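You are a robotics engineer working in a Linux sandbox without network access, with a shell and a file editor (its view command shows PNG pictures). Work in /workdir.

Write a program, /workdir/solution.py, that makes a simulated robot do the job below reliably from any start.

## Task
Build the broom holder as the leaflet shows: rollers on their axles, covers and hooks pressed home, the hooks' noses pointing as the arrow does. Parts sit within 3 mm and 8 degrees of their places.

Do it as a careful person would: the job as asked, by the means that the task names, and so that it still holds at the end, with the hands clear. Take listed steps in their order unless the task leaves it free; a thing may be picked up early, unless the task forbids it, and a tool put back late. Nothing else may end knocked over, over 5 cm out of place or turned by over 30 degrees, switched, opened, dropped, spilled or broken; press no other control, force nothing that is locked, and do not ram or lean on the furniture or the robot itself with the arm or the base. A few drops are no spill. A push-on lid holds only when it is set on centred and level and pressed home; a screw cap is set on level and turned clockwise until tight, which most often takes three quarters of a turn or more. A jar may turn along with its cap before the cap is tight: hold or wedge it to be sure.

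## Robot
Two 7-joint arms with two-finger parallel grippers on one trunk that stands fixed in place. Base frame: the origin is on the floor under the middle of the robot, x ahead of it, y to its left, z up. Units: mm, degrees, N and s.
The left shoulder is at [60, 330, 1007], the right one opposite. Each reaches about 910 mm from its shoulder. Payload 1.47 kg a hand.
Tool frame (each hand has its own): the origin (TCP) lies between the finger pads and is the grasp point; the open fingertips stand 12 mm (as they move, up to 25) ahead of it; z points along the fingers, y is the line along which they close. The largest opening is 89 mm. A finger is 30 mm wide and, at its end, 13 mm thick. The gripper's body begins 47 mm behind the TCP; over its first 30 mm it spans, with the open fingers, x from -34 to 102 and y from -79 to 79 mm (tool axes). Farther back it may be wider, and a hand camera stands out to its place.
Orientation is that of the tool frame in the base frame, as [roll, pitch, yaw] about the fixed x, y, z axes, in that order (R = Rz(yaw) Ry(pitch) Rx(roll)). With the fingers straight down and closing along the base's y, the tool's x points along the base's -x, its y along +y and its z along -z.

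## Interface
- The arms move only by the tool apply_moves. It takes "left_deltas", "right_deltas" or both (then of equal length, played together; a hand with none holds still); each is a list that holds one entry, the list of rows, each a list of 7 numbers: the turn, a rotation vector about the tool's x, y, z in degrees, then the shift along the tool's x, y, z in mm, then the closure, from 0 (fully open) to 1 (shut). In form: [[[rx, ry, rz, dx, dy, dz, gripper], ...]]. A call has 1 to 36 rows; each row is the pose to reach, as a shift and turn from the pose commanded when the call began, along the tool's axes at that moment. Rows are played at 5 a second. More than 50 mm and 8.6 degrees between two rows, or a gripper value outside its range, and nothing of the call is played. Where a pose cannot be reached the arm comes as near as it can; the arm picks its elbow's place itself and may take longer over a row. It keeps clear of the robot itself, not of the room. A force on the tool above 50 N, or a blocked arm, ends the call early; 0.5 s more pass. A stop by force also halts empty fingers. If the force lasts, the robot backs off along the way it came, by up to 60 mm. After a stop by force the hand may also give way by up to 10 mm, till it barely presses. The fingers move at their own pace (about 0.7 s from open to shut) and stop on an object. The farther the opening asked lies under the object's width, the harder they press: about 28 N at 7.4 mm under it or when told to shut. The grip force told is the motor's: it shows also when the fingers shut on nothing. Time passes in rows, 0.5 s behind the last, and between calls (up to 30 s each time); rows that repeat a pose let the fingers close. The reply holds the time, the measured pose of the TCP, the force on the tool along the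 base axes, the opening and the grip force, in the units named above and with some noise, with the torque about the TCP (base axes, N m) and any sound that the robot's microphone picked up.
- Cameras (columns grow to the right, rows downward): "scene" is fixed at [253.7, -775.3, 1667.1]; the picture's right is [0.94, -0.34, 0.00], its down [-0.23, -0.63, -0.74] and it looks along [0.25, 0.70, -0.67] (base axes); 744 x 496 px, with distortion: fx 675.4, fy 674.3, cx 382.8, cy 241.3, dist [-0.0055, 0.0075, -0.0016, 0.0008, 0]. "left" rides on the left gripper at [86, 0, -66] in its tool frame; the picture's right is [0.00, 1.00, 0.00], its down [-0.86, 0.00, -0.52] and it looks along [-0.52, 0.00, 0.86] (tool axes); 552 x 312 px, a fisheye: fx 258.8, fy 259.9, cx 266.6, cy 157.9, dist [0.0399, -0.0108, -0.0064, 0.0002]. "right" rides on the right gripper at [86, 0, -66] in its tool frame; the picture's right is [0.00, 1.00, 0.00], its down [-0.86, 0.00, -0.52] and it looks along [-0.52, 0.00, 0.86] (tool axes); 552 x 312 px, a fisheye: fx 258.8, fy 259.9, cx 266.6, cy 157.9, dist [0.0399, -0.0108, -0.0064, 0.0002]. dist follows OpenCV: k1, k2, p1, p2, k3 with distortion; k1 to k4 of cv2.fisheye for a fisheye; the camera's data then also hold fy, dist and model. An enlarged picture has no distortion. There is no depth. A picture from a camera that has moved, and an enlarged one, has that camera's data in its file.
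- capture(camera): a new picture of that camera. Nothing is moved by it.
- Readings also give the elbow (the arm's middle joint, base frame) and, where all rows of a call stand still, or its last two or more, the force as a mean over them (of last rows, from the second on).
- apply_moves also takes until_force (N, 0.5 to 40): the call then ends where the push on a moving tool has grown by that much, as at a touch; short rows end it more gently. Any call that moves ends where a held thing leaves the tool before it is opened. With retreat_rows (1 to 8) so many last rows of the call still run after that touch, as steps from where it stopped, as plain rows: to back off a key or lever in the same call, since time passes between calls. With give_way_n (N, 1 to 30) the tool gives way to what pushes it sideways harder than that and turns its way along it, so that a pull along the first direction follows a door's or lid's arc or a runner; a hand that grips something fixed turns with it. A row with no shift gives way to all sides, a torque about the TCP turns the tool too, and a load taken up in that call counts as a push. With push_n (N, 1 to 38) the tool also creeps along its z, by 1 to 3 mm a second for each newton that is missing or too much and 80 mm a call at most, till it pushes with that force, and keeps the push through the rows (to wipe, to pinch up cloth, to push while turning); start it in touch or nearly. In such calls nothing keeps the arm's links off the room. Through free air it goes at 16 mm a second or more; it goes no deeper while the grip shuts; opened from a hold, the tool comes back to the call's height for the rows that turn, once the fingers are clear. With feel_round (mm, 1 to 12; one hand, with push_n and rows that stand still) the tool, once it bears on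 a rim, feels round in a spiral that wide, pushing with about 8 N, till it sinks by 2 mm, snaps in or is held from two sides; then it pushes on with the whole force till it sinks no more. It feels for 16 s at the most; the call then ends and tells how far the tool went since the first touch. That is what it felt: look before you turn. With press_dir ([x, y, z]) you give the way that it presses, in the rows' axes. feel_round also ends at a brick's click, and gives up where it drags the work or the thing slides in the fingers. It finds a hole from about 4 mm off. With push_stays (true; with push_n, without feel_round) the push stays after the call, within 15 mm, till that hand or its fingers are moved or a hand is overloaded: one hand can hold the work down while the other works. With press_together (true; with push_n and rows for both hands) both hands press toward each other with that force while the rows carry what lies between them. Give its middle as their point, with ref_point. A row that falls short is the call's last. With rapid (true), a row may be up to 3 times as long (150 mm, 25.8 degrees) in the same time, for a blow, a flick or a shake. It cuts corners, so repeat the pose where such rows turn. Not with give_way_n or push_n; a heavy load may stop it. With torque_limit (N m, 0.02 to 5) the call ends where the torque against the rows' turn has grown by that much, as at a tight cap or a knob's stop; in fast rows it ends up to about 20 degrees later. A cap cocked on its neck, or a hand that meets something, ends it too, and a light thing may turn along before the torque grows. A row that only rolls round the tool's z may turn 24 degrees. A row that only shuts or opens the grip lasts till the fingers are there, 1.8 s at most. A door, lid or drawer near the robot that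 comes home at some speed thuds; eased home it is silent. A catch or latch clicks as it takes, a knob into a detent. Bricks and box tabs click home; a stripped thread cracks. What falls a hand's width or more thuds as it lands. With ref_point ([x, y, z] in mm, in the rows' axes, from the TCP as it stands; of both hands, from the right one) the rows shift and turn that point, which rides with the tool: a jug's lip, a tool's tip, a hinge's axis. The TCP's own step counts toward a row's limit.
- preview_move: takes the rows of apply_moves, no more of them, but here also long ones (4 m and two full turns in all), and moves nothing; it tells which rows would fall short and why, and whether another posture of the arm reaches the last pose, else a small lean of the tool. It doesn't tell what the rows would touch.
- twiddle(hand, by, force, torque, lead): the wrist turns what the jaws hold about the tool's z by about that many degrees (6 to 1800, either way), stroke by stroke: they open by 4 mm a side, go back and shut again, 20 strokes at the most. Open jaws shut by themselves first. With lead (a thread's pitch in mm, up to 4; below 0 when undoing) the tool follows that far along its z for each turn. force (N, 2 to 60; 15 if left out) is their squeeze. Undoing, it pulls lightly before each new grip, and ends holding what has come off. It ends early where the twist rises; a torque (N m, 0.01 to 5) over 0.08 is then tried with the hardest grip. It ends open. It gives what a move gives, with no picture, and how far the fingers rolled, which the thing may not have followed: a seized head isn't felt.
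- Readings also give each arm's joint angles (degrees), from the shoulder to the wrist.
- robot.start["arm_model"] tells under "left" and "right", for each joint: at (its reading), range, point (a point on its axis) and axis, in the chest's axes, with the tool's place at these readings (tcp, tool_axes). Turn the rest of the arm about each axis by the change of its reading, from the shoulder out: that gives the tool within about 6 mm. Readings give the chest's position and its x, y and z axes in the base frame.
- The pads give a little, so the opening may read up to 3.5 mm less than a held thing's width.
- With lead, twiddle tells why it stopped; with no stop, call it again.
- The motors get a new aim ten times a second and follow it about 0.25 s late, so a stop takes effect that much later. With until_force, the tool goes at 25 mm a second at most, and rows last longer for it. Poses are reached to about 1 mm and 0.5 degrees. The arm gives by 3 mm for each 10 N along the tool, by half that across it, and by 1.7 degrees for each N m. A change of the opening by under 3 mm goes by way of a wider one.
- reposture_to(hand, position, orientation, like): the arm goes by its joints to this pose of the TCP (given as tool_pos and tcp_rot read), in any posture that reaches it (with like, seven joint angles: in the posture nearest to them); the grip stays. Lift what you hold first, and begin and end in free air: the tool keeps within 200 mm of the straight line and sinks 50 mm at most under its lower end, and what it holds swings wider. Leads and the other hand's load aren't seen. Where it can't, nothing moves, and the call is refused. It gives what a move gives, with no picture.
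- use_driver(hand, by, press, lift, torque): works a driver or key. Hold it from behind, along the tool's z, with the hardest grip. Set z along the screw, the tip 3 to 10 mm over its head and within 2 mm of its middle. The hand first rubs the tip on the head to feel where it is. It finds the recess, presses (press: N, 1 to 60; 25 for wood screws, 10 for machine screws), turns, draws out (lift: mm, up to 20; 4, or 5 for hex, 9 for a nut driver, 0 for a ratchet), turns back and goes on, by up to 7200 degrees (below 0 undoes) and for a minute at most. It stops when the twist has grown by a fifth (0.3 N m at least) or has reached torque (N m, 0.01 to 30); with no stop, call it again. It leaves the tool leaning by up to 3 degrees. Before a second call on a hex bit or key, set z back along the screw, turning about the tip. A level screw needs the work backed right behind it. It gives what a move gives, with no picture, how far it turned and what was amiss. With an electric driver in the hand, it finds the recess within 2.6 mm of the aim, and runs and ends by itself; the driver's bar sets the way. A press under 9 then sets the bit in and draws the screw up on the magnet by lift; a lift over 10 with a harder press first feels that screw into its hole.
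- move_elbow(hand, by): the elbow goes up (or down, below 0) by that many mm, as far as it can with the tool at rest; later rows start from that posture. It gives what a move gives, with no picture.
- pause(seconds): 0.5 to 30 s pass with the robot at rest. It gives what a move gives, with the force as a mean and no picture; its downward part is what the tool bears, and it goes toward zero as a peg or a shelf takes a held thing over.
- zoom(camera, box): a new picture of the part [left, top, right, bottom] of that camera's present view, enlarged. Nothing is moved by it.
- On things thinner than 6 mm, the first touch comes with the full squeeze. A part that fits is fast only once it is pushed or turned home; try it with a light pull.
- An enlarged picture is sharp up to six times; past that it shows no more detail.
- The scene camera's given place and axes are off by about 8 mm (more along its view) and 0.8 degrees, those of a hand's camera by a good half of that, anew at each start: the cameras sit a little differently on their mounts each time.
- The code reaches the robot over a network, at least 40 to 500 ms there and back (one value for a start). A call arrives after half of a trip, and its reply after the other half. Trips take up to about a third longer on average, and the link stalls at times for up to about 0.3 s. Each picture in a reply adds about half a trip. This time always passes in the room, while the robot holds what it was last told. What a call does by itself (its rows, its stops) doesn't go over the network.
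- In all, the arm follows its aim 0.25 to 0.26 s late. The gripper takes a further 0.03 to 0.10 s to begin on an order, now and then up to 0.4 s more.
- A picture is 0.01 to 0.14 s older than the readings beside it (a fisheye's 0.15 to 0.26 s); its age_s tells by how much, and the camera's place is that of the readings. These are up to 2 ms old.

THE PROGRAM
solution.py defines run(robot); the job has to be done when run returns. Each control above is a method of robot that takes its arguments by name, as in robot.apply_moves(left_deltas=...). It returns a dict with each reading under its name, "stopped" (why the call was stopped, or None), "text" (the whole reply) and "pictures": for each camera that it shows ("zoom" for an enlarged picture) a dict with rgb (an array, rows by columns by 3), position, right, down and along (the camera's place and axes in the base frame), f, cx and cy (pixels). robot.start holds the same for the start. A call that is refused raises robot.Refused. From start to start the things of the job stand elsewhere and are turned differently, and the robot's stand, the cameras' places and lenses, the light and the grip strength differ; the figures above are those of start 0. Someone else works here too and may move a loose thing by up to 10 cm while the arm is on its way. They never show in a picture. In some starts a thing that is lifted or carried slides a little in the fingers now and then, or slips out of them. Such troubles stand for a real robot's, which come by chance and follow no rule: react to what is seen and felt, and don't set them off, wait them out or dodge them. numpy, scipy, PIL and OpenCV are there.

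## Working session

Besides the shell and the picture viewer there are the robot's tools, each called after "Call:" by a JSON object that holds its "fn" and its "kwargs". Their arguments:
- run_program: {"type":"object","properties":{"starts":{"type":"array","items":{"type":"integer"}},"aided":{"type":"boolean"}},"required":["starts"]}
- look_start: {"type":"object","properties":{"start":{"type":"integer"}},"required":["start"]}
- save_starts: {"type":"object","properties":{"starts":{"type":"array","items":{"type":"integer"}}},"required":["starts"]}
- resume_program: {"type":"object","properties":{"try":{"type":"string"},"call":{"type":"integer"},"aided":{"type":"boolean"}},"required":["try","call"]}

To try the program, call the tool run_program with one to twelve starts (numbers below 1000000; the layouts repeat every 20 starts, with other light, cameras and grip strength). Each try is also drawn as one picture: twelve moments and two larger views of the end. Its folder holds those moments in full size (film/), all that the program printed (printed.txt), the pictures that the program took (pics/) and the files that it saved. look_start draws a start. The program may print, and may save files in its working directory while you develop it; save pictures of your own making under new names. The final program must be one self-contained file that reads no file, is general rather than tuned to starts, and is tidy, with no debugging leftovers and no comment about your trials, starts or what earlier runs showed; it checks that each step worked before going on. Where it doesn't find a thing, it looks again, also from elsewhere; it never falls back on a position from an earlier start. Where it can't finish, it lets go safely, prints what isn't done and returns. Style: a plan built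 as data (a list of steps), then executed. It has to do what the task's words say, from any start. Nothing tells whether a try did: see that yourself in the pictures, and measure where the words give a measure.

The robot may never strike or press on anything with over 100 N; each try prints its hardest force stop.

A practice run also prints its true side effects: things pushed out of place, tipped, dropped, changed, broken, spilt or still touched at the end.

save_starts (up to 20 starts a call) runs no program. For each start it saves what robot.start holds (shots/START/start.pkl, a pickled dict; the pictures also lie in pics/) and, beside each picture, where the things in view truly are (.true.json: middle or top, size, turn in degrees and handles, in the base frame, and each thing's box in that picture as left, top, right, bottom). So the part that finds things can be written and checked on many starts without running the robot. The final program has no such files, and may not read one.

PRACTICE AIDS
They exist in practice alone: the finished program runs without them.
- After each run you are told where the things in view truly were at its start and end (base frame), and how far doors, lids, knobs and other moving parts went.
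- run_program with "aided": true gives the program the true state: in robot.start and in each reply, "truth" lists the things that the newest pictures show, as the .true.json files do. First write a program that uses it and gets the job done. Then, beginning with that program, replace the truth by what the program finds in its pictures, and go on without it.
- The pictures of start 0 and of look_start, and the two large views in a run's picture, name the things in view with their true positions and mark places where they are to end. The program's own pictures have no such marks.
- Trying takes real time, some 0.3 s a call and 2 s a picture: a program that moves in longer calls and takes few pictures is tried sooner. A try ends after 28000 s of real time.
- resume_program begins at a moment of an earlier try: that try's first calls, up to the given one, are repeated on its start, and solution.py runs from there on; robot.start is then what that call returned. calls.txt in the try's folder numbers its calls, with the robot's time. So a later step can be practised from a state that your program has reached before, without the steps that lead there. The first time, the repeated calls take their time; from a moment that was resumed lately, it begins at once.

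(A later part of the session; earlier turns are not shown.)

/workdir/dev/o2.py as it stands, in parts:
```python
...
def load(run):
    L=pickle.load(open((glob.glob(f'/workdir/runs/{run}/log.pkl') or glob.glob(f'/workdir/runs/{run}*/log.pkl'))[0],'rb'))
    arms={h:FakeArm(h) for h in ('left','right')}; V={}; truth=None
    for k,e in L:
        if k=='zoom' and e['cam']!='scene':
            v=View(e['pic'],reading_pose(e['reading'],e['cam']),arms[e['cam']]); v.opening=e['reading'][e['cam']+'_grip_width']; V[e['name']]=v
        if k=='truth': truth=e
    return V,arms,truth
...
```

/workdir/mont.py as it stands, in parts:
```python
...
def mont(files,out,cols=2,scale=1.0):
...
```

```bash
cd /workdir; cat src/20_rail.py src/25_parts.py
```

```text
# ---------------------------------------------------------------- pictures

CAMERA_MOUNT = shift(86, 0, -66) @ turn(Y, -31.1) @ turn(Z, 90)


class View:
    """An enlarged picture of a hand camera, with the pose of the tool that took it."""

    def __init__(self, picture, tool, arm):
        self.rgb, self.f = picture["rgb"], picture["f"]
        self.centre = np.array([picture["cx"], picture["cy"]])
        self.tool, self.arm, self.maps = tool, arm, {}

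    @property
    def pose(self):
        return self.tool @ self.arm.mount

    def project(self, points, camera=None):
        camera = self.pose if camera is None else camera
        p = (np.asarray(points) - camera[:3, 3]) @ camera[:3, :3]
        return p[..., :2] / np.maximum(p[..., 2:], 1) * self.f + self.centre

    def ray(self, pixels):
        p = (np.asarray(pixels, float) - self.centre) / self.f
        return unit(np.concatenate([p, np.ones_like(p[..., :1])], -1) @ self.pose[:3, :3].T)

    def on_level(self, pixels, height):
        ray, eye = self.ray(pixels), self.pose[:3, 3]
        return eye + ray * (height - eye[2]) / np.minimum(ray[..., 2:], -0.05)

    def scale(self, point):
        """Pixels for each mm at that point."""
        camera = self.pose
        return self.f / max((point - camera[:3, 3]) @ camera[:3, 2], 1)

    def holds(self, pixels, border=2):
        size = np.array(self.rgb.shape[1::-1])
        return np.all((pixels > border) & (pixels < size - 1 - border), -1)

    def map(self, name):
        if name not in self.maps:
            r, g, b = cv2.split(cv2.GaussianBlur(self.rgb.astype(np.float32), (0, 0), 0.6))
            self.maps[name] = MAPS[name](r, g, b)
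        return self.maps[name]


def slopes(r, g, b):
    grey = (r + g + b) / 24
    return cv2.merge([cv2.Sobel(grey, cv2.CV_32F, 1, 0), cv2.Sobel(grey, cv2.CV_32F, 0, 1)])


MAPS = {
    "slopes": slopes,
    "colours": lambda r, g, b: cv2.merge([r, g, b]),
    "wood": lambda r, g, b: np.clip((r - b) / (r + b + 10) / 0.12 - 0.4, 0, 1) * (r > 0.97 * g),
    "grey": lambda r, g, b: np.clip(2 - np.ptp([r, g, b], axis=0) / (g + 10) / 0.2, 0, 1),
    "green": lambda r, g, b: (2 * g - r - b) / (g + 8),
    "orange": lambda r, g, b: (2 * r - 1.5 * g - 0.5 * b) / (r + 8),
}


# ---------------------------------------------------------------- finding the rail

def ring_edges(radius, z):
    a = np.radians(np.arange(0, 360, 12))
    return np.c_[radius * np.cos(a), radius * np.sin(a), 0 * a + z, -np.sin(a), np.cos(a), 0 * a]


def polygon_edges(corners, z, count=8):
    corners = np.c_[corners, np.full(len(corners), z)]
    return np.array([np.r_[a + u * (b - a), unit(b - a)] for a, b in zip(corners, np.roll(corners, -1, 0))
                     for u in np.linspace(0.15, 0.85, count)])


def square_edges(half, z):
    return polygon_edges(half * np.array([[1, 1], [-1, 1], [-1, -1], [1, -1]]), z)


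# The rail's frame lies on the board under its middle, with x along the arrow.
# A mark is a point of the rail and the edges round it (places and directions).
Mark = namedtuple("Mark", "point edges")
TUBE_EDGES = np.vstack([ring_edges(5.7, 0), ring_edges(4.4, 0), ring_edges(3.2, -1.3)])
SQUARE_EDGES = np.vstack([square_edges(8.1, 0), square_edges(5.4, 0), square_edges(4.15, -1.3)])
MARKS = ([Mark(np.array([x, y, 32.0]), TUBE_EDGES) for y in (33, -99) for x in (22, -6)]
         + [Mark(np.array([-26.0, y, 19.8]), SQUARE_EDGES) for y in (124, 0, -124)]
         + [Mark(np.array([24.3, 0.2, 8.3]), polygon_edges([[8.3, 0], [-4.3, 9.2], [-4.3, -9.2]], 0, 20))])
Sighting = namedtuple("Sighting", "view point pixel score")


def rough_rail(views, height):
    """The pose of a grey strip of the rail's size amid wood, and how well it matches."""
    xs, ys = np.arange(300, 1000, 2.0), np.arange(-600, 600, 2.0)
    points = grid(xs, ys, [height + 8])
    sums, count = np.zeros((2, len(points)), np.float32), np.full(len(points), 1e-3, np.float32)
    for view in views:
        pixels = view.project(points)
        seen = view.holds(pixels) & ~behind_fingers(view, pixels)
        sums += [sample(view.map(name), pixels) * seen for name in ("wood", "grey")]
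        count += seen
    wood, grey = (sums / count).reshape(2, len(xs), len(ys))
    cells = grid(*[np.arange(-160, 161, 2.0)] * 2, [0])
    best = (-1, None)
    for yaw in range(-90, 90, 3):
        beyond = (np.abs(apply(turn(Z, -yaw), cells)[:, :2]) - [40, 140]).max(1).reshape(161, 161)
        inside, rim = (beyond < -2).astype(np.float32), ((beyond > 2) & (beyond < 16)).astype(np.float32)
        match = (cv2.filter2D(grey * (1 - wood), -1, inside / inside.sum(), borderType=cv2.BORDER_CONSTANT)
                 * cv2.filter2D(wood, -1, rim / rim.sum(), borderType=cv2.BORDER_CONSTANT))
        i, j = np.unravel_index(match.argmax(), match.shape)
        if match[i, j] > best[0]:
            best = (match[i, j], shift(xs[i], ys[j], height) @ turn(Z, yaw))
    return best[1], best[0]


def mark_scores(view, rail, mark, offsets):
    """How well the picture's edges follow a mark's, for each offset in pixels."""
    points = apply(rail, mark.point + mark.edges[:, :3])
    pixels = view.project(points)
    along = unit(view.project(points + 0.1 * mark.edges[:, 3:] @ rail[:3, :3].T) - pixels).astype(np.float32)
    g = sample(view.map("slopes"), pixels + offsets[:, None])
    across = np.abs(g[..., 0] * along[:, 1] - g[..., 1] * along[:, 0])
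    lengthwise = np.abs(g[..., 0] * along[:, 0] + g[..., 1] * along[:, 1])
    return (np.sqrt(across + 1) - np.sqrt(lengthwise + 1)).mean(1)


def sight_marks(view, rail, reach, marks=MARKS):
    """Finds the marks up to reach mm from where they are expected: first as one pattern, then each."""
    marks = [m for m in marks if view.holds(view.project(apply(rail, m.point + m.edges[:, :3]))).all()]
    if not marks:
        return []
    pixels = view.project(apply(rail, [m.point for m in marks]))
    scale = view.scale(apply(rail, np.mean([m.point for m in marks], 0)))
    span = int(reach * scale) + 2
    steps = np.arange(-span, span + 1.0)
    offsets = grid(steps, steps)
    maps = [cv2.dilate(np.minimum(mark_scores(view, rail, m, offsets), 1.5).reshape(len(steps), -1)
                       .astype(np.float32), np.ones((3, 3))) for m in marks]
    arms = pixels - pixels.mean(0)
    best = (-np.inf, None)
    for grow, spin in grid(*[np.linspace(-1, 1, 2 * (span // 4) + 3) * reach / 250] * 2):
        spread = grow * arms + spin * arms[:, ::-1] * [-1, 1]
        total = sum(sample(m, (offsets + d + span)[:, ::-1]) for m, d in zip(maps, spread))
        if total.max() > best[0]:
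            best = (total.max(), offsets[total.argmax()] + spread)
    found = []
    for mark, pixel, offset in zip(marks, pixels, best[1]):
        for width, count in ((max(3, scale), 13), (0.5, 11)):
            near = offset + grid(*[np.linspace(-width, width, count)] * 2)
            scores = mark_scores(view, rail, mark, near)
            offset = near[scores.argmax()]
        if scores.max() > 1.2:
            found.append(Sighting(view, mark.point, pixel + offset, scores.max()))
    return found


def fit_rail(sightings, rail, mount, rail_slack, mount_slack):
    """The rail's pose and the camera's mount that explain the sightings, and their misses in mm."""
    tools = np.array([s.view.tool for s in sightings])
    points = np.array([s.point for s in sightings])
    seen = np.array([(s.pixel - s.view.centre) / s.view.f for s in sightings])

    def misses(x):
        cameras = tools @ mount @ nudge(x[6:])
        p = np.einsum("nji,nj->ni", cameras[:, :3, :3], apply(rail @ nudge(x), points) - cameras[:, :3, 3])
        return (p[:, :2] / p[:, 2:] - seen) * 250

    def residuals(x, soft):
        miss = misses(x) / 0.25
        weight = (1 + np.sum(miss ** 2, 1, keepdims=True) / soft ** 2) ** -0.4
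        return np.r_[(miss * weight).ravel(), x / np.r_[rail_slack, mount_slack]]

    x = np.zeros(12)
    for soft in (20, 2):
        x = least_squares(residuals, x, args=(soft,), method="lm").x
    return rail @ nudge(x), mount @ nudge(x[6:]), np.linalg.norm(misses(x), axis=1)


# ---------------------------------------------------------------- finding parts

Fit = namedtuple("Fit", "shape pose support miss")


def soft_mask(view, colour, centre):
    """How surely each pixel shows a part of that colour, judged against the surroundings of centre."""
    tint, scale = view.map(colour), view.scale(centre)
    around = sample(tint, view.project(centre) + scale * grid(*[np.arange(-40, 41, 2.0)] * 2))
    peak = np.percentile(around, 97)
    level = np.clip((peak + max(np.median(around), 0.2)) / 2, *{"green": (0.5, 0.75), "orange": (0.6, 1.05)}[colour])
    return np.clip((tint - level) / 0.3 + 0.5, 0, 1)


def contrast(shape, rotations, middles, views, masks, gap):
    """For each pose, how much more of the part's colour lies just inside its outline than outside."""
    total = np.zeros(middles.shape[:2])
    for view, mask in zip(views, masks):
        camera = view.pose
        entry = np.argmax((unit(middles[:, 0] - camera[:3, 3])[:, None] @ rotations)[:, 0] @ shape.DIRECTIONS.T, 1)
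        ring = (shape.rings[entry] - shape.middle) @ rotations.transpose(0, 2, 1) + middles[:, :1]
        normals = shape.ring_normals[entry] @ rotations.transpose(0, 2, 1)
        pixels = view.project(middles)
        offsets = (pixels - pixels[:, :1])[:, :, None].astype(np.float32)
        inner, outer = (sample(mask, view.project(ring + side * gap * normals).astype(np.float32)[:, None] + offsets)
                        for side in (-1, 1))
        total += (inner - 0.8 * outer - 0.2).mean(2) * shape.ring_lengths[entry, None] ** 0.5
    return total / len(views)


def guesses(shape, views, masks, centre, ground, spread):
    """The few most promising poses of a part that rests near centre."""
    blurred = [cv2.GaussianBlur(m, (0, 0), 1.5 * v.scale(centre)) for v, m in zip(views, masks)]
    rotations = shape.attitudes
    below = -((shape.vertices - shape.middle) @ rotations[:, 2].T).min(0)
    offsets = grid(*[np.arange(-spread, spread + 1, 5.0)] * 2, [0])
    middles = np.r_[centre[:2], ground] + offsets + below[:, None, None] * Z
    scores = contrast(shape, rotations, middles, views, blurred, 2.5)
    top = np.argsort(-scores.max(1))[:40]
    rotations, middles = rotations[top], middles[top, scores[top].argmax(1)]
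    rng = np.random.default_rng(0)
    sharp = [cv2.GaussianBlur(m, (0, 0), 0.6 * v.scale(centre)) for v, m in zip(views, masks)]
    for k, size in enumerate(0.84 ** np.arange(14)):
        steps = rng.normal(size=(len(rotations), 30, 6)) * size * [2.5, 2.5, 4, 0.15, 0.15, 0.15]
        steps[:, 0] = 0
        trials = Rotation.from_rotvec(steps[..., 3:].reshape(-1, 3)).as_matrix() @ np.repeat(rotations, 30, 0)
        places = (middles[:, None] + steps[..., :3]).reshape(-1, 1, 3)
        scores = contrast(shape, trials, places, views, blurred if k < 6 else sharp, 2.5 if k < 6 else 1.2)
        scores = scores.reshape(-1, 30)
        rank = np.argsort(-scores.max(1))[:max(12, 40 - 4 * k)]
        best = (scores.argmax(1) + 30 * np.arange(len(scores)))[rank]
        rotations, middles = trials[best], places[best, 0]
    poses = []
    for R, middle in zip(rotations, middles):
        T = pose(R, middle - R @ shape.middle)
        if all(apart(shape, T, other) > 5 for other in poses):
            poses.append(T)
    return poses[:3]


def apart(shape, A, B):
    """The farthest that a point of the part moves from pose A to pose B."""
    if shape.round:
        tilt = angle(A[:3, 2], B[:3, 2])
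        return np.linalg.norm(apply(A, shape.middle) - apply(B, shape.middle)) + min(tilt, 180 - tilt) / 4
    return np.linalg.norm(apply(A, shape.vertices) - apply(B, shape.vertices), axis=1).max()


def find_edges(shape, T, view, reach):
    """Outline points, their normals, the edge found along each normal, and its strength."""
    scale = view.scale(apply(T, shape.middle))
    points, normals = outline(shape.pieces, lambda p: view.project(apply(T, p)), 1.5 * scale)
    pixels = view.project(apply(T, points))
    keep = view.holds(pixels, 4) & ~behind_fingers(view, pixels, apply(T, points))
    points, normals, pixels = points[keep], normals[keep], pixels[keep]
    pitch = max(0.5, 0.12 * scale)
    side, half = max(3, int(1.2 * scale / pitch)), max(3, int(reach * scale / pitch))
    at = np.arange(-half - side, half + side + 1) * pitch
    lines = pixels[:, None] + at[:, None] * normals[:, None]
    sums = np.cumsum(np.clip(sample(view.map(shape.colour), lines), 0.1, 1.3), 1)
    inner, outer = (sums[:, side:-side] - sums[:, :-2 * side]) / side, (sums[:, 2 * side:] - sums[:, side:-side]) / side
    colours = np.sqrt(sample(view.map("colours"), lines))
    sharp = np.linalg.norm(colours[:, side + 2:len(at) - side + 2] - colours[:, side - 2:-side - 2], axis=2)
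    strength = np.clip(inner - outer, 0, 0.6) * np.clip((inner - 0.3) / 0.3, 0, 1) * np.sqrt(sharp)
    at = at[side:-side]
    ranked = strength * np.exp(-0.3 * (at / at[-1]) ** 2)
    weights = np.maximum(ranked - 0.8 * ranked.max(1, keepdims=True), 0) + 1e-9
    weights *= np.abs(np.arange(len(at)) - ranked.argmax(1)[:, None]) < 4
    offset = weights @ at / weights.sum(1)
    return points, normals, pixels + offset[:, None] * normals, np.minimum(strength.max(1) / 0.2, 1), offset / scale


def refine(shape, T, views, slack=(30, 30, 30, 40, 40, 40), frame=None, reaches=(4, 3, 2, 1.2, 1.2)):
    """Fits the part's outline to the pictures' edges; slack is how far it may stray along frame's axes."""
    frame = pose(place=apply(T, shape.middle)) if frame is None else frame
    local, x = inv(frame) @ T, np.zeros(6)
    for reach in reaches:
        found = [find_edges(shape, frame @ nudge(x) @ local, view, reach) for view in views]
        cameras = [view.pose for view in views]
        scales = [view.scale(apply(T, shape.middle)) for view in views]
        strength = np.concatenate([f[3] for f in found])

        def misses(step):
            P = frame @ nudge(step) @ local
            return np.concatenate([np.sum((v.project(apply(P, f[0]), c) - f[2]) * f[1], 1) / s
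                                   for v, c, s, f in zip(views, cameras, scales, found)])

        miss = misses(x)
        J = np.array([misses(x + 0.01 * d) - miss for d in np.eye(6)]).T / 0.01
        step, stiffness = np.zeros(6), np.diag(1 / np.square(slack))
        for _ in range(4):
            w = strength ** 2 / (1 + ((miss + J @ step) / (0.25 * reach)) ** 2) / 0.6 ** 2
            step = -np.linalg.solve(J.T * w @ J + stiffness, J.T @ (w * miss) + stiffness @ x)
        x = x + step
    miss = np.abs(misses(x))
    if len(miss) < 20:
        return Fit(shape, T, 0.0, 9.9)
    return Fit(shape, frame @ nudge(x) @ local, np.mean(strength * np.exp(-(miss / 0.8) ** 2)),
               np.sum(strength * miss) / (strength.sum() + 1e-6))
```

```bash
cd /workdir; cat dev/base.py dev/kin.py dev/o2.py dev/t_parts.py dev/t_rail.py dev/e3.py
```

```text
import numpy as np, cv2, pickle, time
from scipy.spatial.transform import Rotation as Rot
def T_of(R,p):
    T=np.eye(4); T[:3,:3]=R; T[:3,3]=p; return T
def pose_of(r,h):
    return T_of(Rot.from_euler('xyz',r[h+'_tcp_rot'],degrees=True).as_matrix(),r[h+'_tool_pos'])
def down(p,yaw=180,tilt=0):
    """yaw: azimuth of the tool's x; tilt>0 raises the camera side"""
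    R=Rot.from_euler('z',yaw,degrees=True).as_matrix()@np.diag([1,-1,-1.])@Rot.from_euler('y',tilt,degrees=True).as_matrix()
    return T_of(R,p)
class Bot:
    def __init__(s,robot):
        s.r=robot; s.last=robot.start; s.grip={'left':0,'right':0}; s.log=[]; s.n=0
    def T(s,h): return pose_of(s.last,h)
    def rows(s,h,targets,grip=None,step=45,ang=8):
        T0=s.T(h); cur=T0; rows=[]
        if grip is not None: s.grip[h]=grip
        for T in targets:
            rv=Rot.from_matrix(cur[:3,:3].T@T[:3,:3]).as_rotvec()
            n=max(1,int(np.ceil(max(np.linalg.norm(T[:3,3]-cur[:3,3])/step,np.degrees(np.linalg.norm(rv))/ang))))
            for i in range(1,n+1):
                R=cur[:3,:3]@Rot.from_rotvec(rv*i/n).as_matrix(); p=cur[:3,3]+(T[:3,3]-cur[:3,3])*i/n
                rows.append([float(v) for v in [*Rot.from_matrix(T0[:3,:3].T@R).as_rotvec(degrees=True),*(T0[:3,:3].T@(p-T0[:3,3])),s.grip[h]]])
            cur=T
        return rows
    def move(s,h,targets,grip=None,step=45,ang=8,**kw):
        if isinstance(targets,np.ndarray): targets=[targets]
        rows=s.rows(h,targets,grip,step,ang)
        t=time.time()
        r=s.r.apply_moves(**{h+'_deltas':[rows]},**kw); s.last=r
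        e=np.linalg.inv(targets[-1])@s.T(h)
        print('move',h,len(rows),'rows',round(time.time()-t,1),'s; stopped',r['stopped'],'err',e[:3,3].round(1),Rot.from_matrix(e[:3,:3]).as_rotvec(degrees=True).round(1),'F',r[h+'_force'],'w',r[h+'_grip_width'],'q',r[h+'_joint angles'],list(r['pictures']))
        s.log.append(('move',r)); return r
    def repo(s,h,T,like=None):
        t=time.time()
        kw={} if like is None else {'like':[float(v) for v in like]}
        r=s.r.reposture_to(hand=h,position=[float(v) for v in T[:3,3]],orientation=[float(v) for v in Rot.from_matrix(T[:3,:3]).as_euler('xyz',degrees=True)],**kw); s.last=r
        e=np.linalg.inv(T)@s.T(h)
        print('repo',h,round(time.time()-t,1),'s; stopped',r['stopped'],'err',e[:3,3].round(1),Rot.from_matrix(e[:3,:3]).as_rotvec(degrees=True).round(1),'q',r[h+'_joint angles'],'clock',r['clock'])
        s.log.append(('repo',r)); return r
    def zoom(s,cam,box,name=None):
        t=time.time()
        r=s.r.zoom(camera=cam,box=[int(b) for b in box]); p=r['pictures']['zoom']
        print('zoom',cam,box,round(time.time()-t,1),'s',r['text'],{a:(v if a!='rgb' else v.shape) for a,v in p.items()})
        s.log.append(('zoom',dict(cam=cam,box=box,pic=p,name=name,reading={k:v for k,v in s.last.items() if k!='pictures'})))
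        if name: cv2.imwrite(f'z_{name}.png',p['rgb'][...,::-1])
        return p
    def save(s): pickle.dump(s.log,open('log.pkl','wb'))
def project(p,X):
    X=np.atleast_2d(X)-p['position']; x=X@p['right']; y=X@p['down']; z=X@p['along']
    if p.get('model')=='fisheye':
        r=np.hypot(x,y)+1e-12; th=np.arctan2(r,z); k=p['dist']; d=th*(1+k[0]*th**2+k[1]*th**4+k[2]*th**6+k[3]*th**8)
        return np.c_[p['f']*d*x/r+p['cx'],p['fy']*d*y/r+p['cy']]
    return np.c_[p['f']*x/z+p['cx'],p.get('fy',p['f'])*y/z+p['cy']]
def rodrigues(axis, angle):
    K = np.array([[0, -axis[2], axis[1]], [axis[2], 0, -axis[0]], [-axis[1], axis[0], 0]])
    return np.eye(3) + np.sin(angle)[:, None, None] * K + (1 - np.cos(angle))[:, None, None] * (K @ K)
class Kin:
    def __init__(s, start, hand):
        m = start['arm_model'][hand]; A = np.array(start['chest axes']).T; o = np.array(start['chest position'])
        s.sign = 1 if hand == 'left' else -1
        s.at = np.radians(m['at']); s.lim = np.radians(m['range'])
        s.point = np.array(m['point']) @ A.T + o
        s.axis = np.array(m['axis']) @ A.T; s.axis /= np.linalg.norm(s.axis, axis=1)[:, None]
        s.tool = pose_of(start, hand)
    def fk(s, q):
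        n = len(q); R = np.tile(np.eye(3), (n, 1, 1)); t = np.zeros((n, 3)); P = []; W = []
        for j in range(7):
            P.append(R @ s.point[j] + t); W.append(R @ s.axis[j])
            R = R @ rodrigues(s.axis[j], q[:, j] - s.at[j]); t = P[-1] - R @ s.point[j]
        return R @ s.tool[:3, :3], R @ s.tool[:3, 3] + t, np.stack(P, 1), np.stack(W, 1)
    def twist(s, T):
        z = T[:, :3, 2]; w = T[:, :3, 3] - 247 * z - s.point[0]
        az = np.arctan2(w[:, 1], w[:, 0])
        c = np.cross(z, [0, 0, -1.]); n = np.linalg.norm(c, axis=1) + 1e-9
        x = Rot.from_rotvec(c / n[:, None] * np.arctan2(n, -z[:, 2])[:, None]).apply(T[:, :3, 0])
        return az, (np.arctan2(x[:, 1], x[:, 0]) - az + np.pi) % (2 * np.pi) - np.pi
    def ik(s, T, iters=40):
        T = np.asarray(T).reshape(-1, 4, 4); az, psi = s.twist(T)
        q = np.tile(np.radians([0, 20, 0, 90, 0, 65, 0.]), (len(T), 1)); q[:, 0] = -s.sign * az; q[:, 6] = s.sign * psi
        lo, hi = s.lim[:, 0] + 0.05, s.lim[:, 1] - 0.05; hi = hi.copy(); hi[3] = np.radians(170); lo = lo.copy(); lo[3] = np.radians(32)
        for i in range(iters):
            q = np.clip(q, lo, hi)
            R, p, P, W = s.fk(q)
            e = np.c_[(T[:, :3, 3] - p) / 300, Rot.from_matrix(T[:, :3, :3] @ R.transpose(0, 2, 1)).as_rotvec()]
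            J = np.concatenate([np.cross(W, p[:, None] - P) / 300, W], 2).transpose(0, 2, 1)
            Jp = J.transpose(0, 2, 1) @ np.linalg.inv(J @ J.transpose(0, 2, 1) + 2e-3 * np.eye(6))
            pull = np.zeros_like(q); pull[:, 2] = -0.3 * q[:, 2] * (i < iters - 12)
            dq = (Jp @ (e - (J @ pull[..., None])[..., 0])[..., None])[..., 0] + pull
            q = q + dq * np.minimum(1, 0.4 / (np.abs(dq).max(1) + 1e-9))[:, None]
        return np.degrees(np.clip(q, lo, hi)), np.linalg.norm(e, axis=1) * 300
    def path(s, A, B):
        """poses from A to B that keep the last joint off its end"""
        T = np.stack([A, B]); az, psi = s.twist(T); z = T[:, :3, 2]
        c = np.cross([0, 0, -1.], z); n = np.linalg.norm(c, axis=1) + 1e-9; sw = c / n[:, None] * np.arctan2(n, -z[:, 2])[:, None]
        yaw = az + psi; out = []
        k = int(np.ceil(max(np.linalg.norm(B[:3, 3] - A[:3, 3]) / 35, np.degrees(abs(yaw[1] - yaw[0]) + np.linalg.norm(sw[1] - sw[0])) / 7.5, 1)))
        for u in np.arange(1, k + 1) / k:
            R = Rot.from_rotvec(sw[0] + u * (sw[1] - sw[0])).as_matrix() @ Rot.from_euler('z', yaw[0] + u * (yaw[1] - yaw[0])).as_matrix() @ np.diag([1, -1, -1.])
            out.append(T_of(R, A[:3, 3] + u * (B[:3, 3] - A[:3, 3])))
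        return out
CAM_P = np.array([86, 0, -66.]); _a = np.radians(31.0)
CAM_R = np.array([[0, 1, 0], [-np.cos(_a), 0, -np.sin(_a)], [-np.sin(_a), 0, np.cos(_a)]]).T
def view(X, d, yaw, tilt, off=0):
    """tool pose whose camera sees X at distance d, off degrees above its axis"""
    R = down([0, 0, 0], yaw, tilt)[:3, :3]
    ray = CAM_R @ np.array([0, -np.sin(np.radians(off)), np.cos(np.radians(off))])
    return T_of(R, np.array(X, float) - R @ (CAM_P + d * ray))
class Bot2(Bot):
    def __init__(s, robot):
        super().__init__(robot); s.kin = {h: Kin(robot.start, h) for h in ('left', 'right')}
        s.f = open('log.txt', 'w'); s.pic0 = robot.start['pictures']
    def say(s, *a): print(*a, file=s.f, flush=True)
    def mv(s, h, targets, grip=None, step=45, ang=8.2, hold=2, **kw):
        if isinstance(targets, np.ndarray): targets = [targets]
        while True:
            rows = s.rows(h, targets, grip, step, ang)
            if len(rows) + hold <= 36: break
            k = max(1, len(targets) // 2) if len(rows) < 66 else max(1, len(targets) // 3)
            s.mv(h, targets[:k], grip, step, ang, 0); targets = targets[k:]
        rows += [rows[-1]] * hold
        r = s.r.apply_moves(**{h + '_deltas': [rows]}, **kw); s.last = r
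        e = np.linalg.inv(targets[-1]) @ s.T(h)
        s.say('move', h, len(rows), kw, 't', r['clock'], 'stop', r['stopped'], 'p', r[h + '_tool_pos'], 'err', e[:3, 3].round(1), Rot.from_matrix(e[:3, :3]).as_rotvec(degrees=True).round(1), 'F', r[h + '_force'], 'w', r[h + '_grip_width'], r[h + '_gripper_force'], 'q', r[h + '_joint angles'], [l for l in r['text'].split('\n') if not l.startswith(('left_', 'right_', 'chest', 'clock', 'left joints', 'right joints'))])
        s.log.append(('move', r)); return r
    def go(s, h, T, **kw):
        q, e = s.kin[h].ik(T); s.say('ik', q[0].round(0), e.round(1))
        if e[0] > 2: return False
        s.mv(h, s.kin[h].path(s.T(h), T), **kw); return True
    def rest(s, t=0.5):
        s.last = s.r.pause(seconds=t); return s.last
    def cam(s, h):
        T = s.T(h); p = dict(s.pic0[h]); R = T[:3, :3] @ CAM_R
        p.update(position=T[:3, 3] + T[:3, :3] @ CAM_P, right=R[:, 0], down=R[:, 1], along=R[:, 2]); return p
    def shot(s, h, X, radius, name):
        p = s.cam(h) if h != 'scene' else s.pic0['scene']; X = np.array(X, float)
        c = project(p, X)[0]; rad = p['f'] * radius / np.linalg.norm(X - p['position'])
        H, W = p['rgb'].shape[:2]
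        box = [max(0, c[0] - rad), max(0, c[1] - rad), min(W, c[0] + rad), min(H, c[1] + rad)]
        r = s.r.zoom(camera=h, box=[int(round(b)) for b in box]); z = r['pictures']['zoom']
        s.say('zoom', name, np.round(box), z['f'], z['cx'], z['cy'])
        s.log.append(('zoom', dict(cam=h, box=box, pic=z, name=name, truth=r.get('truth'), reading={k: v for k, v in s.last.items() if k != 'pictures'})))
        return z
def truth(robot, name):
    return [t for t in robot.start['truth'] if name in t['name']]
import os; os.environ['OMP_NUM_THREADS']='1'; os.environ['OPENBLAS_NUM_THREADS']='1'
import sys,glob,pickle,time,json; sys.path.insert(0,'/workdir')
from mont import mont
for _f in sorted(glob.glob('/workdir/src/*.py')): exec(compile(open(_f).read(),_f,'exec'))
np.set_printoptions(suppress=True,precision=2,linewidth=200)
class FakeArm:
    def __init__(s,name): s.mount=CAMERA_MOUNT.copy(); s.name=name
def reading_pose(r,h): return pose(Rotation.from_euler('xyz',r[h+'_tcp_rot'],degrees=True).as_matrix(),r[h+'_tool_pos'])
def load(run):
    L=pickle.load(open((glob.glob(f'/workdir/runs/{run}/log.pkl') or glob.glob(f'/workdir/runs/{run}*/log.pkl'))[0],'rb'))
    arms={h:FakeArm(h) for h in ('left','right')}; V={}; truth=None
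    for k,e in L:
        if k=='zoom' and e['cam']!='scene':
            v=View(e['pic'],reading_pose(e['reading'],e['cam']),arms[e['cam']]); v.opening=e['reading'][e['cam']+'_grip_width']; V[e['name']]=v
        if k=='truth': truth=e
    return V,arms,truth
if 'behind_fingers' not in globals():
    def behind_fingers(view,pixels,points=None): return sample(view.rgb,pixels).max(-1)<(45 if points is None else 0)

def draw(view,fits,r=40,size=260,centre=None):
    c3=apply(fits[0].pose,fits[0].shape.middle) if centre is None else centre; c=view.project(c3); k=size/2/(r*view.scale(c3))
    M=np.array([[k,0,size/2-k*c[0]],[0,k,size/2-k*c[1]]]); im=cv2.warpAffine(view.rgb[...,::-1],M,(size,size))
    for f in fits:
        P,_=outline(f.shape.pieces,lambda p:view.project(apply(f.pose,p)),1.5*view.scale(c3))
        for q in view.project(apply(f.pose,P))@M[:,:2].T+M[:,2]: cv2.circle(im,tuple(int(a) for a in np.round(q*8)),6,(255,0,255),-1,cv2.LINE_AA,3)
    return im
t0=__import__('time').time(); exec(open('/workdir/dev/o2.py').read()); print('load',time.time()-t0)
cal=pickle.load(open('/workdir/dev/cal006.pkl','rb')); out=[]; ims=[]
for s in [int(a) for a in sys.argv[1:]]:
    V,arms,truth=load(f'006_start{s}')
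    for h in arms: arms[h].mount=cal[s,h][1]
    for shape in (ROLLER,COVER,HOOK):
        for i,t in enumerate([t for t in truth if shape.name==t['name'].split()[-1]]):
            ks=[k for k in V if k.startswith(f'{shape.name}{i}_')]; vs=[V[k] for k in ks]
            if not vs or np.linalg.norm(vs[0].project(t['centre'])-276)>60:
                ks=[k for k in V if k[:4] in('roll','cove','hook') and np.linalg.norm(V[k].project(t['centre'])-276)<60]; vs=[V[k] for k in ks]
            if not vs: continue
            t0=time.time(); c=np.array(t['centre'])+[3,-4,0]
            masks=[soft_mask(v,shape.colour,c) for v in vs]
            G=guesses(shape,vs,masks,c,756,10); t1=time.time()-t0
            fits=sorted([refine(shape,T,vs) for T in G],key=lambda f:-f.support); f=fits[0]
            print(s,shape.name,len(vs),[round(float(x.support),2) for x in fits],round(f.miss,2),apply(f.pose,shape.middle)-t['centre'],'tilt',round(float(angle(f.pose[:3,2],Z))),t['tilt'],round(t1,1),round(time.time()-t0,1))
            out.append((s,shape.name,ks,f.pose,f.support,t)); ims+=[draw(vs[0],[f],size=190),draw(vs[-1],[f],size=190)]
pickle.dump(out,open('/tmp/fits.pkl','wb')); mont(ims[:56],'/tmp/a.png',8)
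exec(open('/workdir/dev/o2.py').read())
out={}
for s in [0,2,3,6,7,8,9,12,13,15,17,18]:
    V,arms,truth=load(f'006_start{s}'); t=time.time()
    tr=[x for x in truth if 'rail' in x['name']][0]['centre']
    rail0,sc=rough_rail([v for k,v in V.items() if 'survey' in k],760); t1=time.time()-t
    print(s,tr,'rough',step_of(rail0),round(sc,2),round(t1,1))
    for h in ('left','right'):
        vs=[v for k,v in V.items() if k.startswith(h+'_rail')]; t=time.time()
        opts=[(r,sight_marks(vs[0],r,16)) for r in (rail0,rail0@turn(Z,180))]
        sc=[round(sum(x.score for x in o[1]),1) for o in opts]; rail,S=opts[int(np.argmax(sc))]
        for i in range(len(vs)):
            if i: S+=sight_marks(vs[i],rail,10 if i<3 else 4)
            rail,arms[h].mount,miss=fit_rail(S,rail,CAMERA_MOUNT,[30,30,30,.3,.3,10],[4,4,4,.4,.4,.4])
        print('   ',h,sc,len(vs),len(S),(step_of(rail)-np.r_[tr[:2],762,0,0,0]),step_of(inv(CAMERA_MOUNT)@arms[h].mount),np.percentile(miss,[50,90,100]),round(time.time()-t,1))
        out[s,h]=(rail,arms[h].mount)
pickle.dump(out,open('/workdir/dev/cal006.pkl','wb'))
def run(robot):
    b=Bot2(robot)
    known={}
    def note(r):
        for t in r.get('truth') or []: known[(t['name'],tuple(t['centre']))]=t
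    note(robot.start)
    def get(n): return [np.array(t['centre']) for t in known.values() if n in t['name']]
    def wide(h,name):
        for k,box in enumerate(([60,0,340,312],[200,0,480,312])):
            r=robot.zoom(camera=h,box=box); note(r); z=r['pictures']['zoom']
            b.log.append(('zoom',dict(cam=h,box=box,pic=z,name=f'{name}{"ab"[k]}',reading={k:v for k,v in b.last.items() if k!='pictures'})))
    park={h:down([380,sg*430,1000],0,20) for h,sg in (('left',1),('right',-1))}
    for h in ('left','right'): b.go(h,park[h])
    for h,sg in (('left',1),('right',-1)):
        for k,(x,y) in enumerate([(600,330),(540,120)]):
            b.go(h,view([x,sg*y,760],350,0,31 if k==0 else 45,0) if k==0 else view([x+90,sg*y,760],350,0,45,0)); wide(h,f'{h}_survey{k}')
        b.go(h,park[h])
    rail=get('rail')[0]
    for h,sg in (('left',1),('right',-1)):
        n=0
        for yaw,tilt,d,dy in [(-90*sg,30,250,0),(-30*sg,10,280,30*sg),(-20*sg,60,230,-30*sg),(45*sg,35,250,50*sg),(-50*sg,45,200,0),(20*sg,31,260,60*sg)]:
            for extra in (0,12,24):
                if b.go(h,view(rail+[0,dy,0],d,yaw,tilt+extra,5)):
                    b.shot(h,rail,135,f'{h}_rail{n}'); break
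            n+=1
        for kind in ('roller','cover','hook'):
            for i,X in enumerate(get(kind)):
                if (X[1]>0)!=(sg>0): continue
                az=np.degrees(np.arctan2(X[1]-330*sg,X[0]-60))
                for j,(dy,tilt) in enumerate([(0,5),(0,55),(50,25)]):
                    for extra in (0,12,24):
                        T=view(X,210,az+dy*sg*(1 if extra<20 else .5),tilt+extra,6)
                        if tilt+extra<65 and b.go(h,T):
                            b.shot(h,X,55,f'{kind}{i}_{j}'); break
                T=b.T(h); T[2,3]+=30; T[0,3]-=30; b.mv(h,T,hold=0)
        b.go(h,park[h])
    b.log.append(('truth',list(known.values())))
    b.save()
```

View /workdir/start0/pics/000_scene.png

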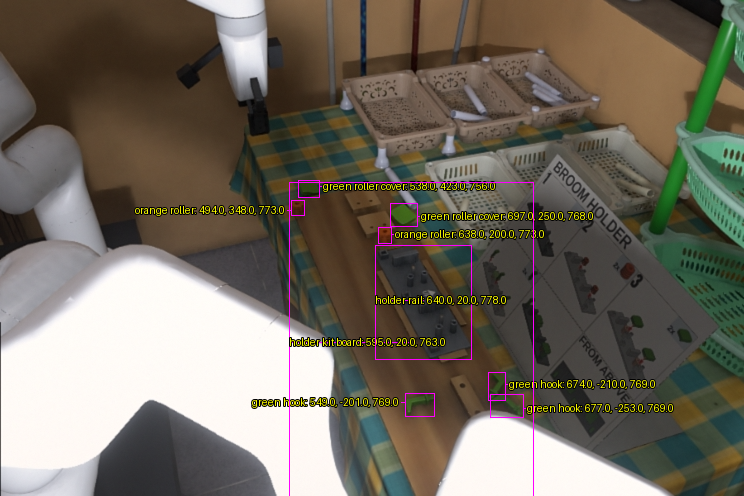

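```bash
cd /workdir; cat mont.py; ls runs/006_start0 runs/006_start0/pics | head -30; cat shots/0/pics/000_scene.true.json 2>/dev/null | head -150 || ls shots/0
```

```text
import sys,cv2,numpy as np
def mont(files,out,cols=2,scale=1.0):
    ims=[cv2.imread(f) if isinstance(f,str) else f for f in files]
    ims=[cv2.resize(i,None,fx=scale,fy=scale,interpolation=cv2.INTER_AREA if scale<1 else cv2.INTER_CUBIC) if scale!=1 else i for i in ims]
    h=max(i.shape[0] for i in ims); w=max(i.shape[1] for i in ims)
    rows=(len(ims)+cols-1)//cols
    M=np.zeros((rows*h,cols*w,3),np.uint8)
    for k,i in enumerate(ims):
        r,c=divmod(k,cols); M[r*h:r*h+i.shape[0],c*w:c*w+i.shape[1]]=i
    cv2.imwrite(out,M)
if __name__=='__main__':
    mont(sys.argv[4:],sys.argv[1],int(sys.argv[2]),float(sys.argv[3]))
runs/006_start0:
calls.txt
film
film.png
log.pkl
log.txt
pics
printed.txt
solution.py

runs/006_start0/pics:
000_left.json
000_left.png
000_right.json
000_right.png
000_scene.json
000_scene.png
006_zoom.json
006_zoom.png
007_zoom.json
007_zoom.png
009_zoom.json
009_zoom.png
011_zoom.json
011_zoom.png
015_zoom.json
015_zoom.png
016_zoom.json
016_zoom.png
018_zoom.json
{"time_s": 0.0, "things": [{"name": "orange roller", "centre": [494.0, 348.0, 773.0], "size": [25.0, 25.0, 22.0], "yaw": -32.0, "tilt": 0, "foot_top_z": [762.0, 784.0], "box": [291, 200, 304, 215]}, {"name": "orange roller", "centre": [638.0, 200.0, 773.0], "size": [25.0, 25.0, 22.0], "yaw": -74.0, "tilt": 0, "foot_top_z": [762.0, 784.0], "box": [378, 227, 391, 243]}, {"name": "green roller cover", "centre": [697.0, 250.0, 768.0], "size": [41.0, 46.0, 19.0], "yaw": 17.0, "tilt": 12, "foot_top_z": [752.0, 784.0], "box": [390, 203, 417, 226]}, {"name": "green roller cover", "centre": [538.0, 423.0, 756.0], "size": [41.0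, 46.0, 19.0], "yaw": 177.0, "tilt": 17, "foot_top_z": [741.0, 771.0], "box": [298, 180, 319, 197]}, {"name": "green hook", "centre": [549.0, -201.0, 769.0], "size": [14.0, 28.0, 49.0], "yaw": -8.0, "tilt": 92, "foot_top_z": [761.0, 776.0], "box": [405, 393, 434, 416]}, {"name": "green hook", "centre": [674.0, -210.0, 769.0], "size": [14.0, 28.0, 49.0], "yaw": -146.0, "tilt": 92, "foot_top_z": [761.0, 776.0], "box": [488, 372, 505, 400]}, {"name": "green hook", "centre": [677.0, -253.0, 769.0], "size": [14.0, 28.0, 49.0], "yaw": -72.0, "tilt": 92, "foot_top_z": [761.0, 776.0], "box": [490, 394, 523, 417]}, {"name": "holder kit board", "centre": [595.0, 20.0, 763.0], "size": [740.0, 220.0, 26.0], "yaw": -90.0, "tilt": 0, "foot_top_z": [750.0, 776.0], "box": [289, 182, 533, 498]}, {"name": "holder rail", "centre": [640.0, 20.0, 778.0], "size": [280.0, 80.0, 32.0], "yaw": -90.0, "tilt": 0, "foot_top_z": [762.0, 794.0], "box": [375, 245, 471, 359]}]}
```

```bash
cd /workdir; cat > /tmp/v1.py <<'E'
exec(open('/workdir/dev/o2.py').read())
V,arms,truth=load('005_start10'); print(list(V)); 
ks=[k for k in V if k.startswith(('hook','cov','rol'))]
mont([V[k].rgb[...,::-1] for k in ks],'/tmp/a.png',4,0.65)
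E
python /tmp/v1.py; cat dev/e2.py
```

```text
['left_rail1', 'left_rail1a', 'left_rail1b', 'left_rail2', 'left_rail2a', 'left_rail2b', 'left_rail3', 'left_rail3a', 'left_rail3b', 'left_rail4', 'left_rail4a', 'left_rail4b', 'left_rail5', 'left_rail5a', 'left_rail5b', 'cov7', 'cov8', 'cov9', 'cov10', 'rol11', 'rol12', 'rol13', 'rol14', 'rol15', 'right_rail17', 'right_rail17a', 'right_rail17b', 'right_rail18', 'right_rail18a', 'right_rail18b', 'right_rail19', 'right_rail19a', 'right_rail19b', 'right_rail20', 'right_rail20a', 'right_rail20b', 'right_rail21', 'right_rail21a', 'right_rail21b', 'hook22', 'hook23', 'hook24', 'hook25', 'hook26', 'hook27', 'hook28']
def run(robot):
    b=Bot2(robot)
    rail=np.array([590,-30,778.])
    hooks=[np.array(t['centre']) for t in truth(robot,'hook')]
    b.go('right',down([350,-450,1000],-90))
    k=0
    for h in ('left','right'):
        sg=1 if h=='left' else -1
        for yaw,tilt,d in [(150*sg,20,270),(90*sg,0,270),(30*sg,20,270),(-30*sg,25,270),(-90*sg,0,270),(-150*sg,0,270)]:
            if b.go(h,view(rail,d,yaw,tilt,8)):
                b.rest(0.5); b.shot(h,rail,140,f'{h}_rail{k}')
                b.shot(h,rail+[0,70,0],70,f'{h}_rail{k}a'); b.shot(h,rail+[0,-70,0],70,f'{h}_rail{k}b')
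            k+=1
        if h=='left':
            for name,X in [('cov',[512,74,772]),('rol',[515,181,773])]:
                for yaw,tilt in [(150,-25),(90,-25),(0,30),(-90,-25),(-140,-25)]:
                    if b.go(h,view(X,190,yaw,tilt,12)):
                        b.rest(0.5); b.shot(h,X,36,f'{name}{k}')
                    k+=1
            b.go('left',down([450,300,1000],-90)); b.go('left',down([350,450,1000],-90))
        else:
            X=[510,-194,769]
            for yaw,tilt in [(-150,-25),(-90,-25),(-90,25),(0,30),(90,-25),(140,-25),(140,20)]:
                if b.go(h,view(X,190,yaw,tilt,12)):
                    b.rest(0.5); b.shot(h,X,36,f'hook{k}')
                k+=1
    b.save()
```

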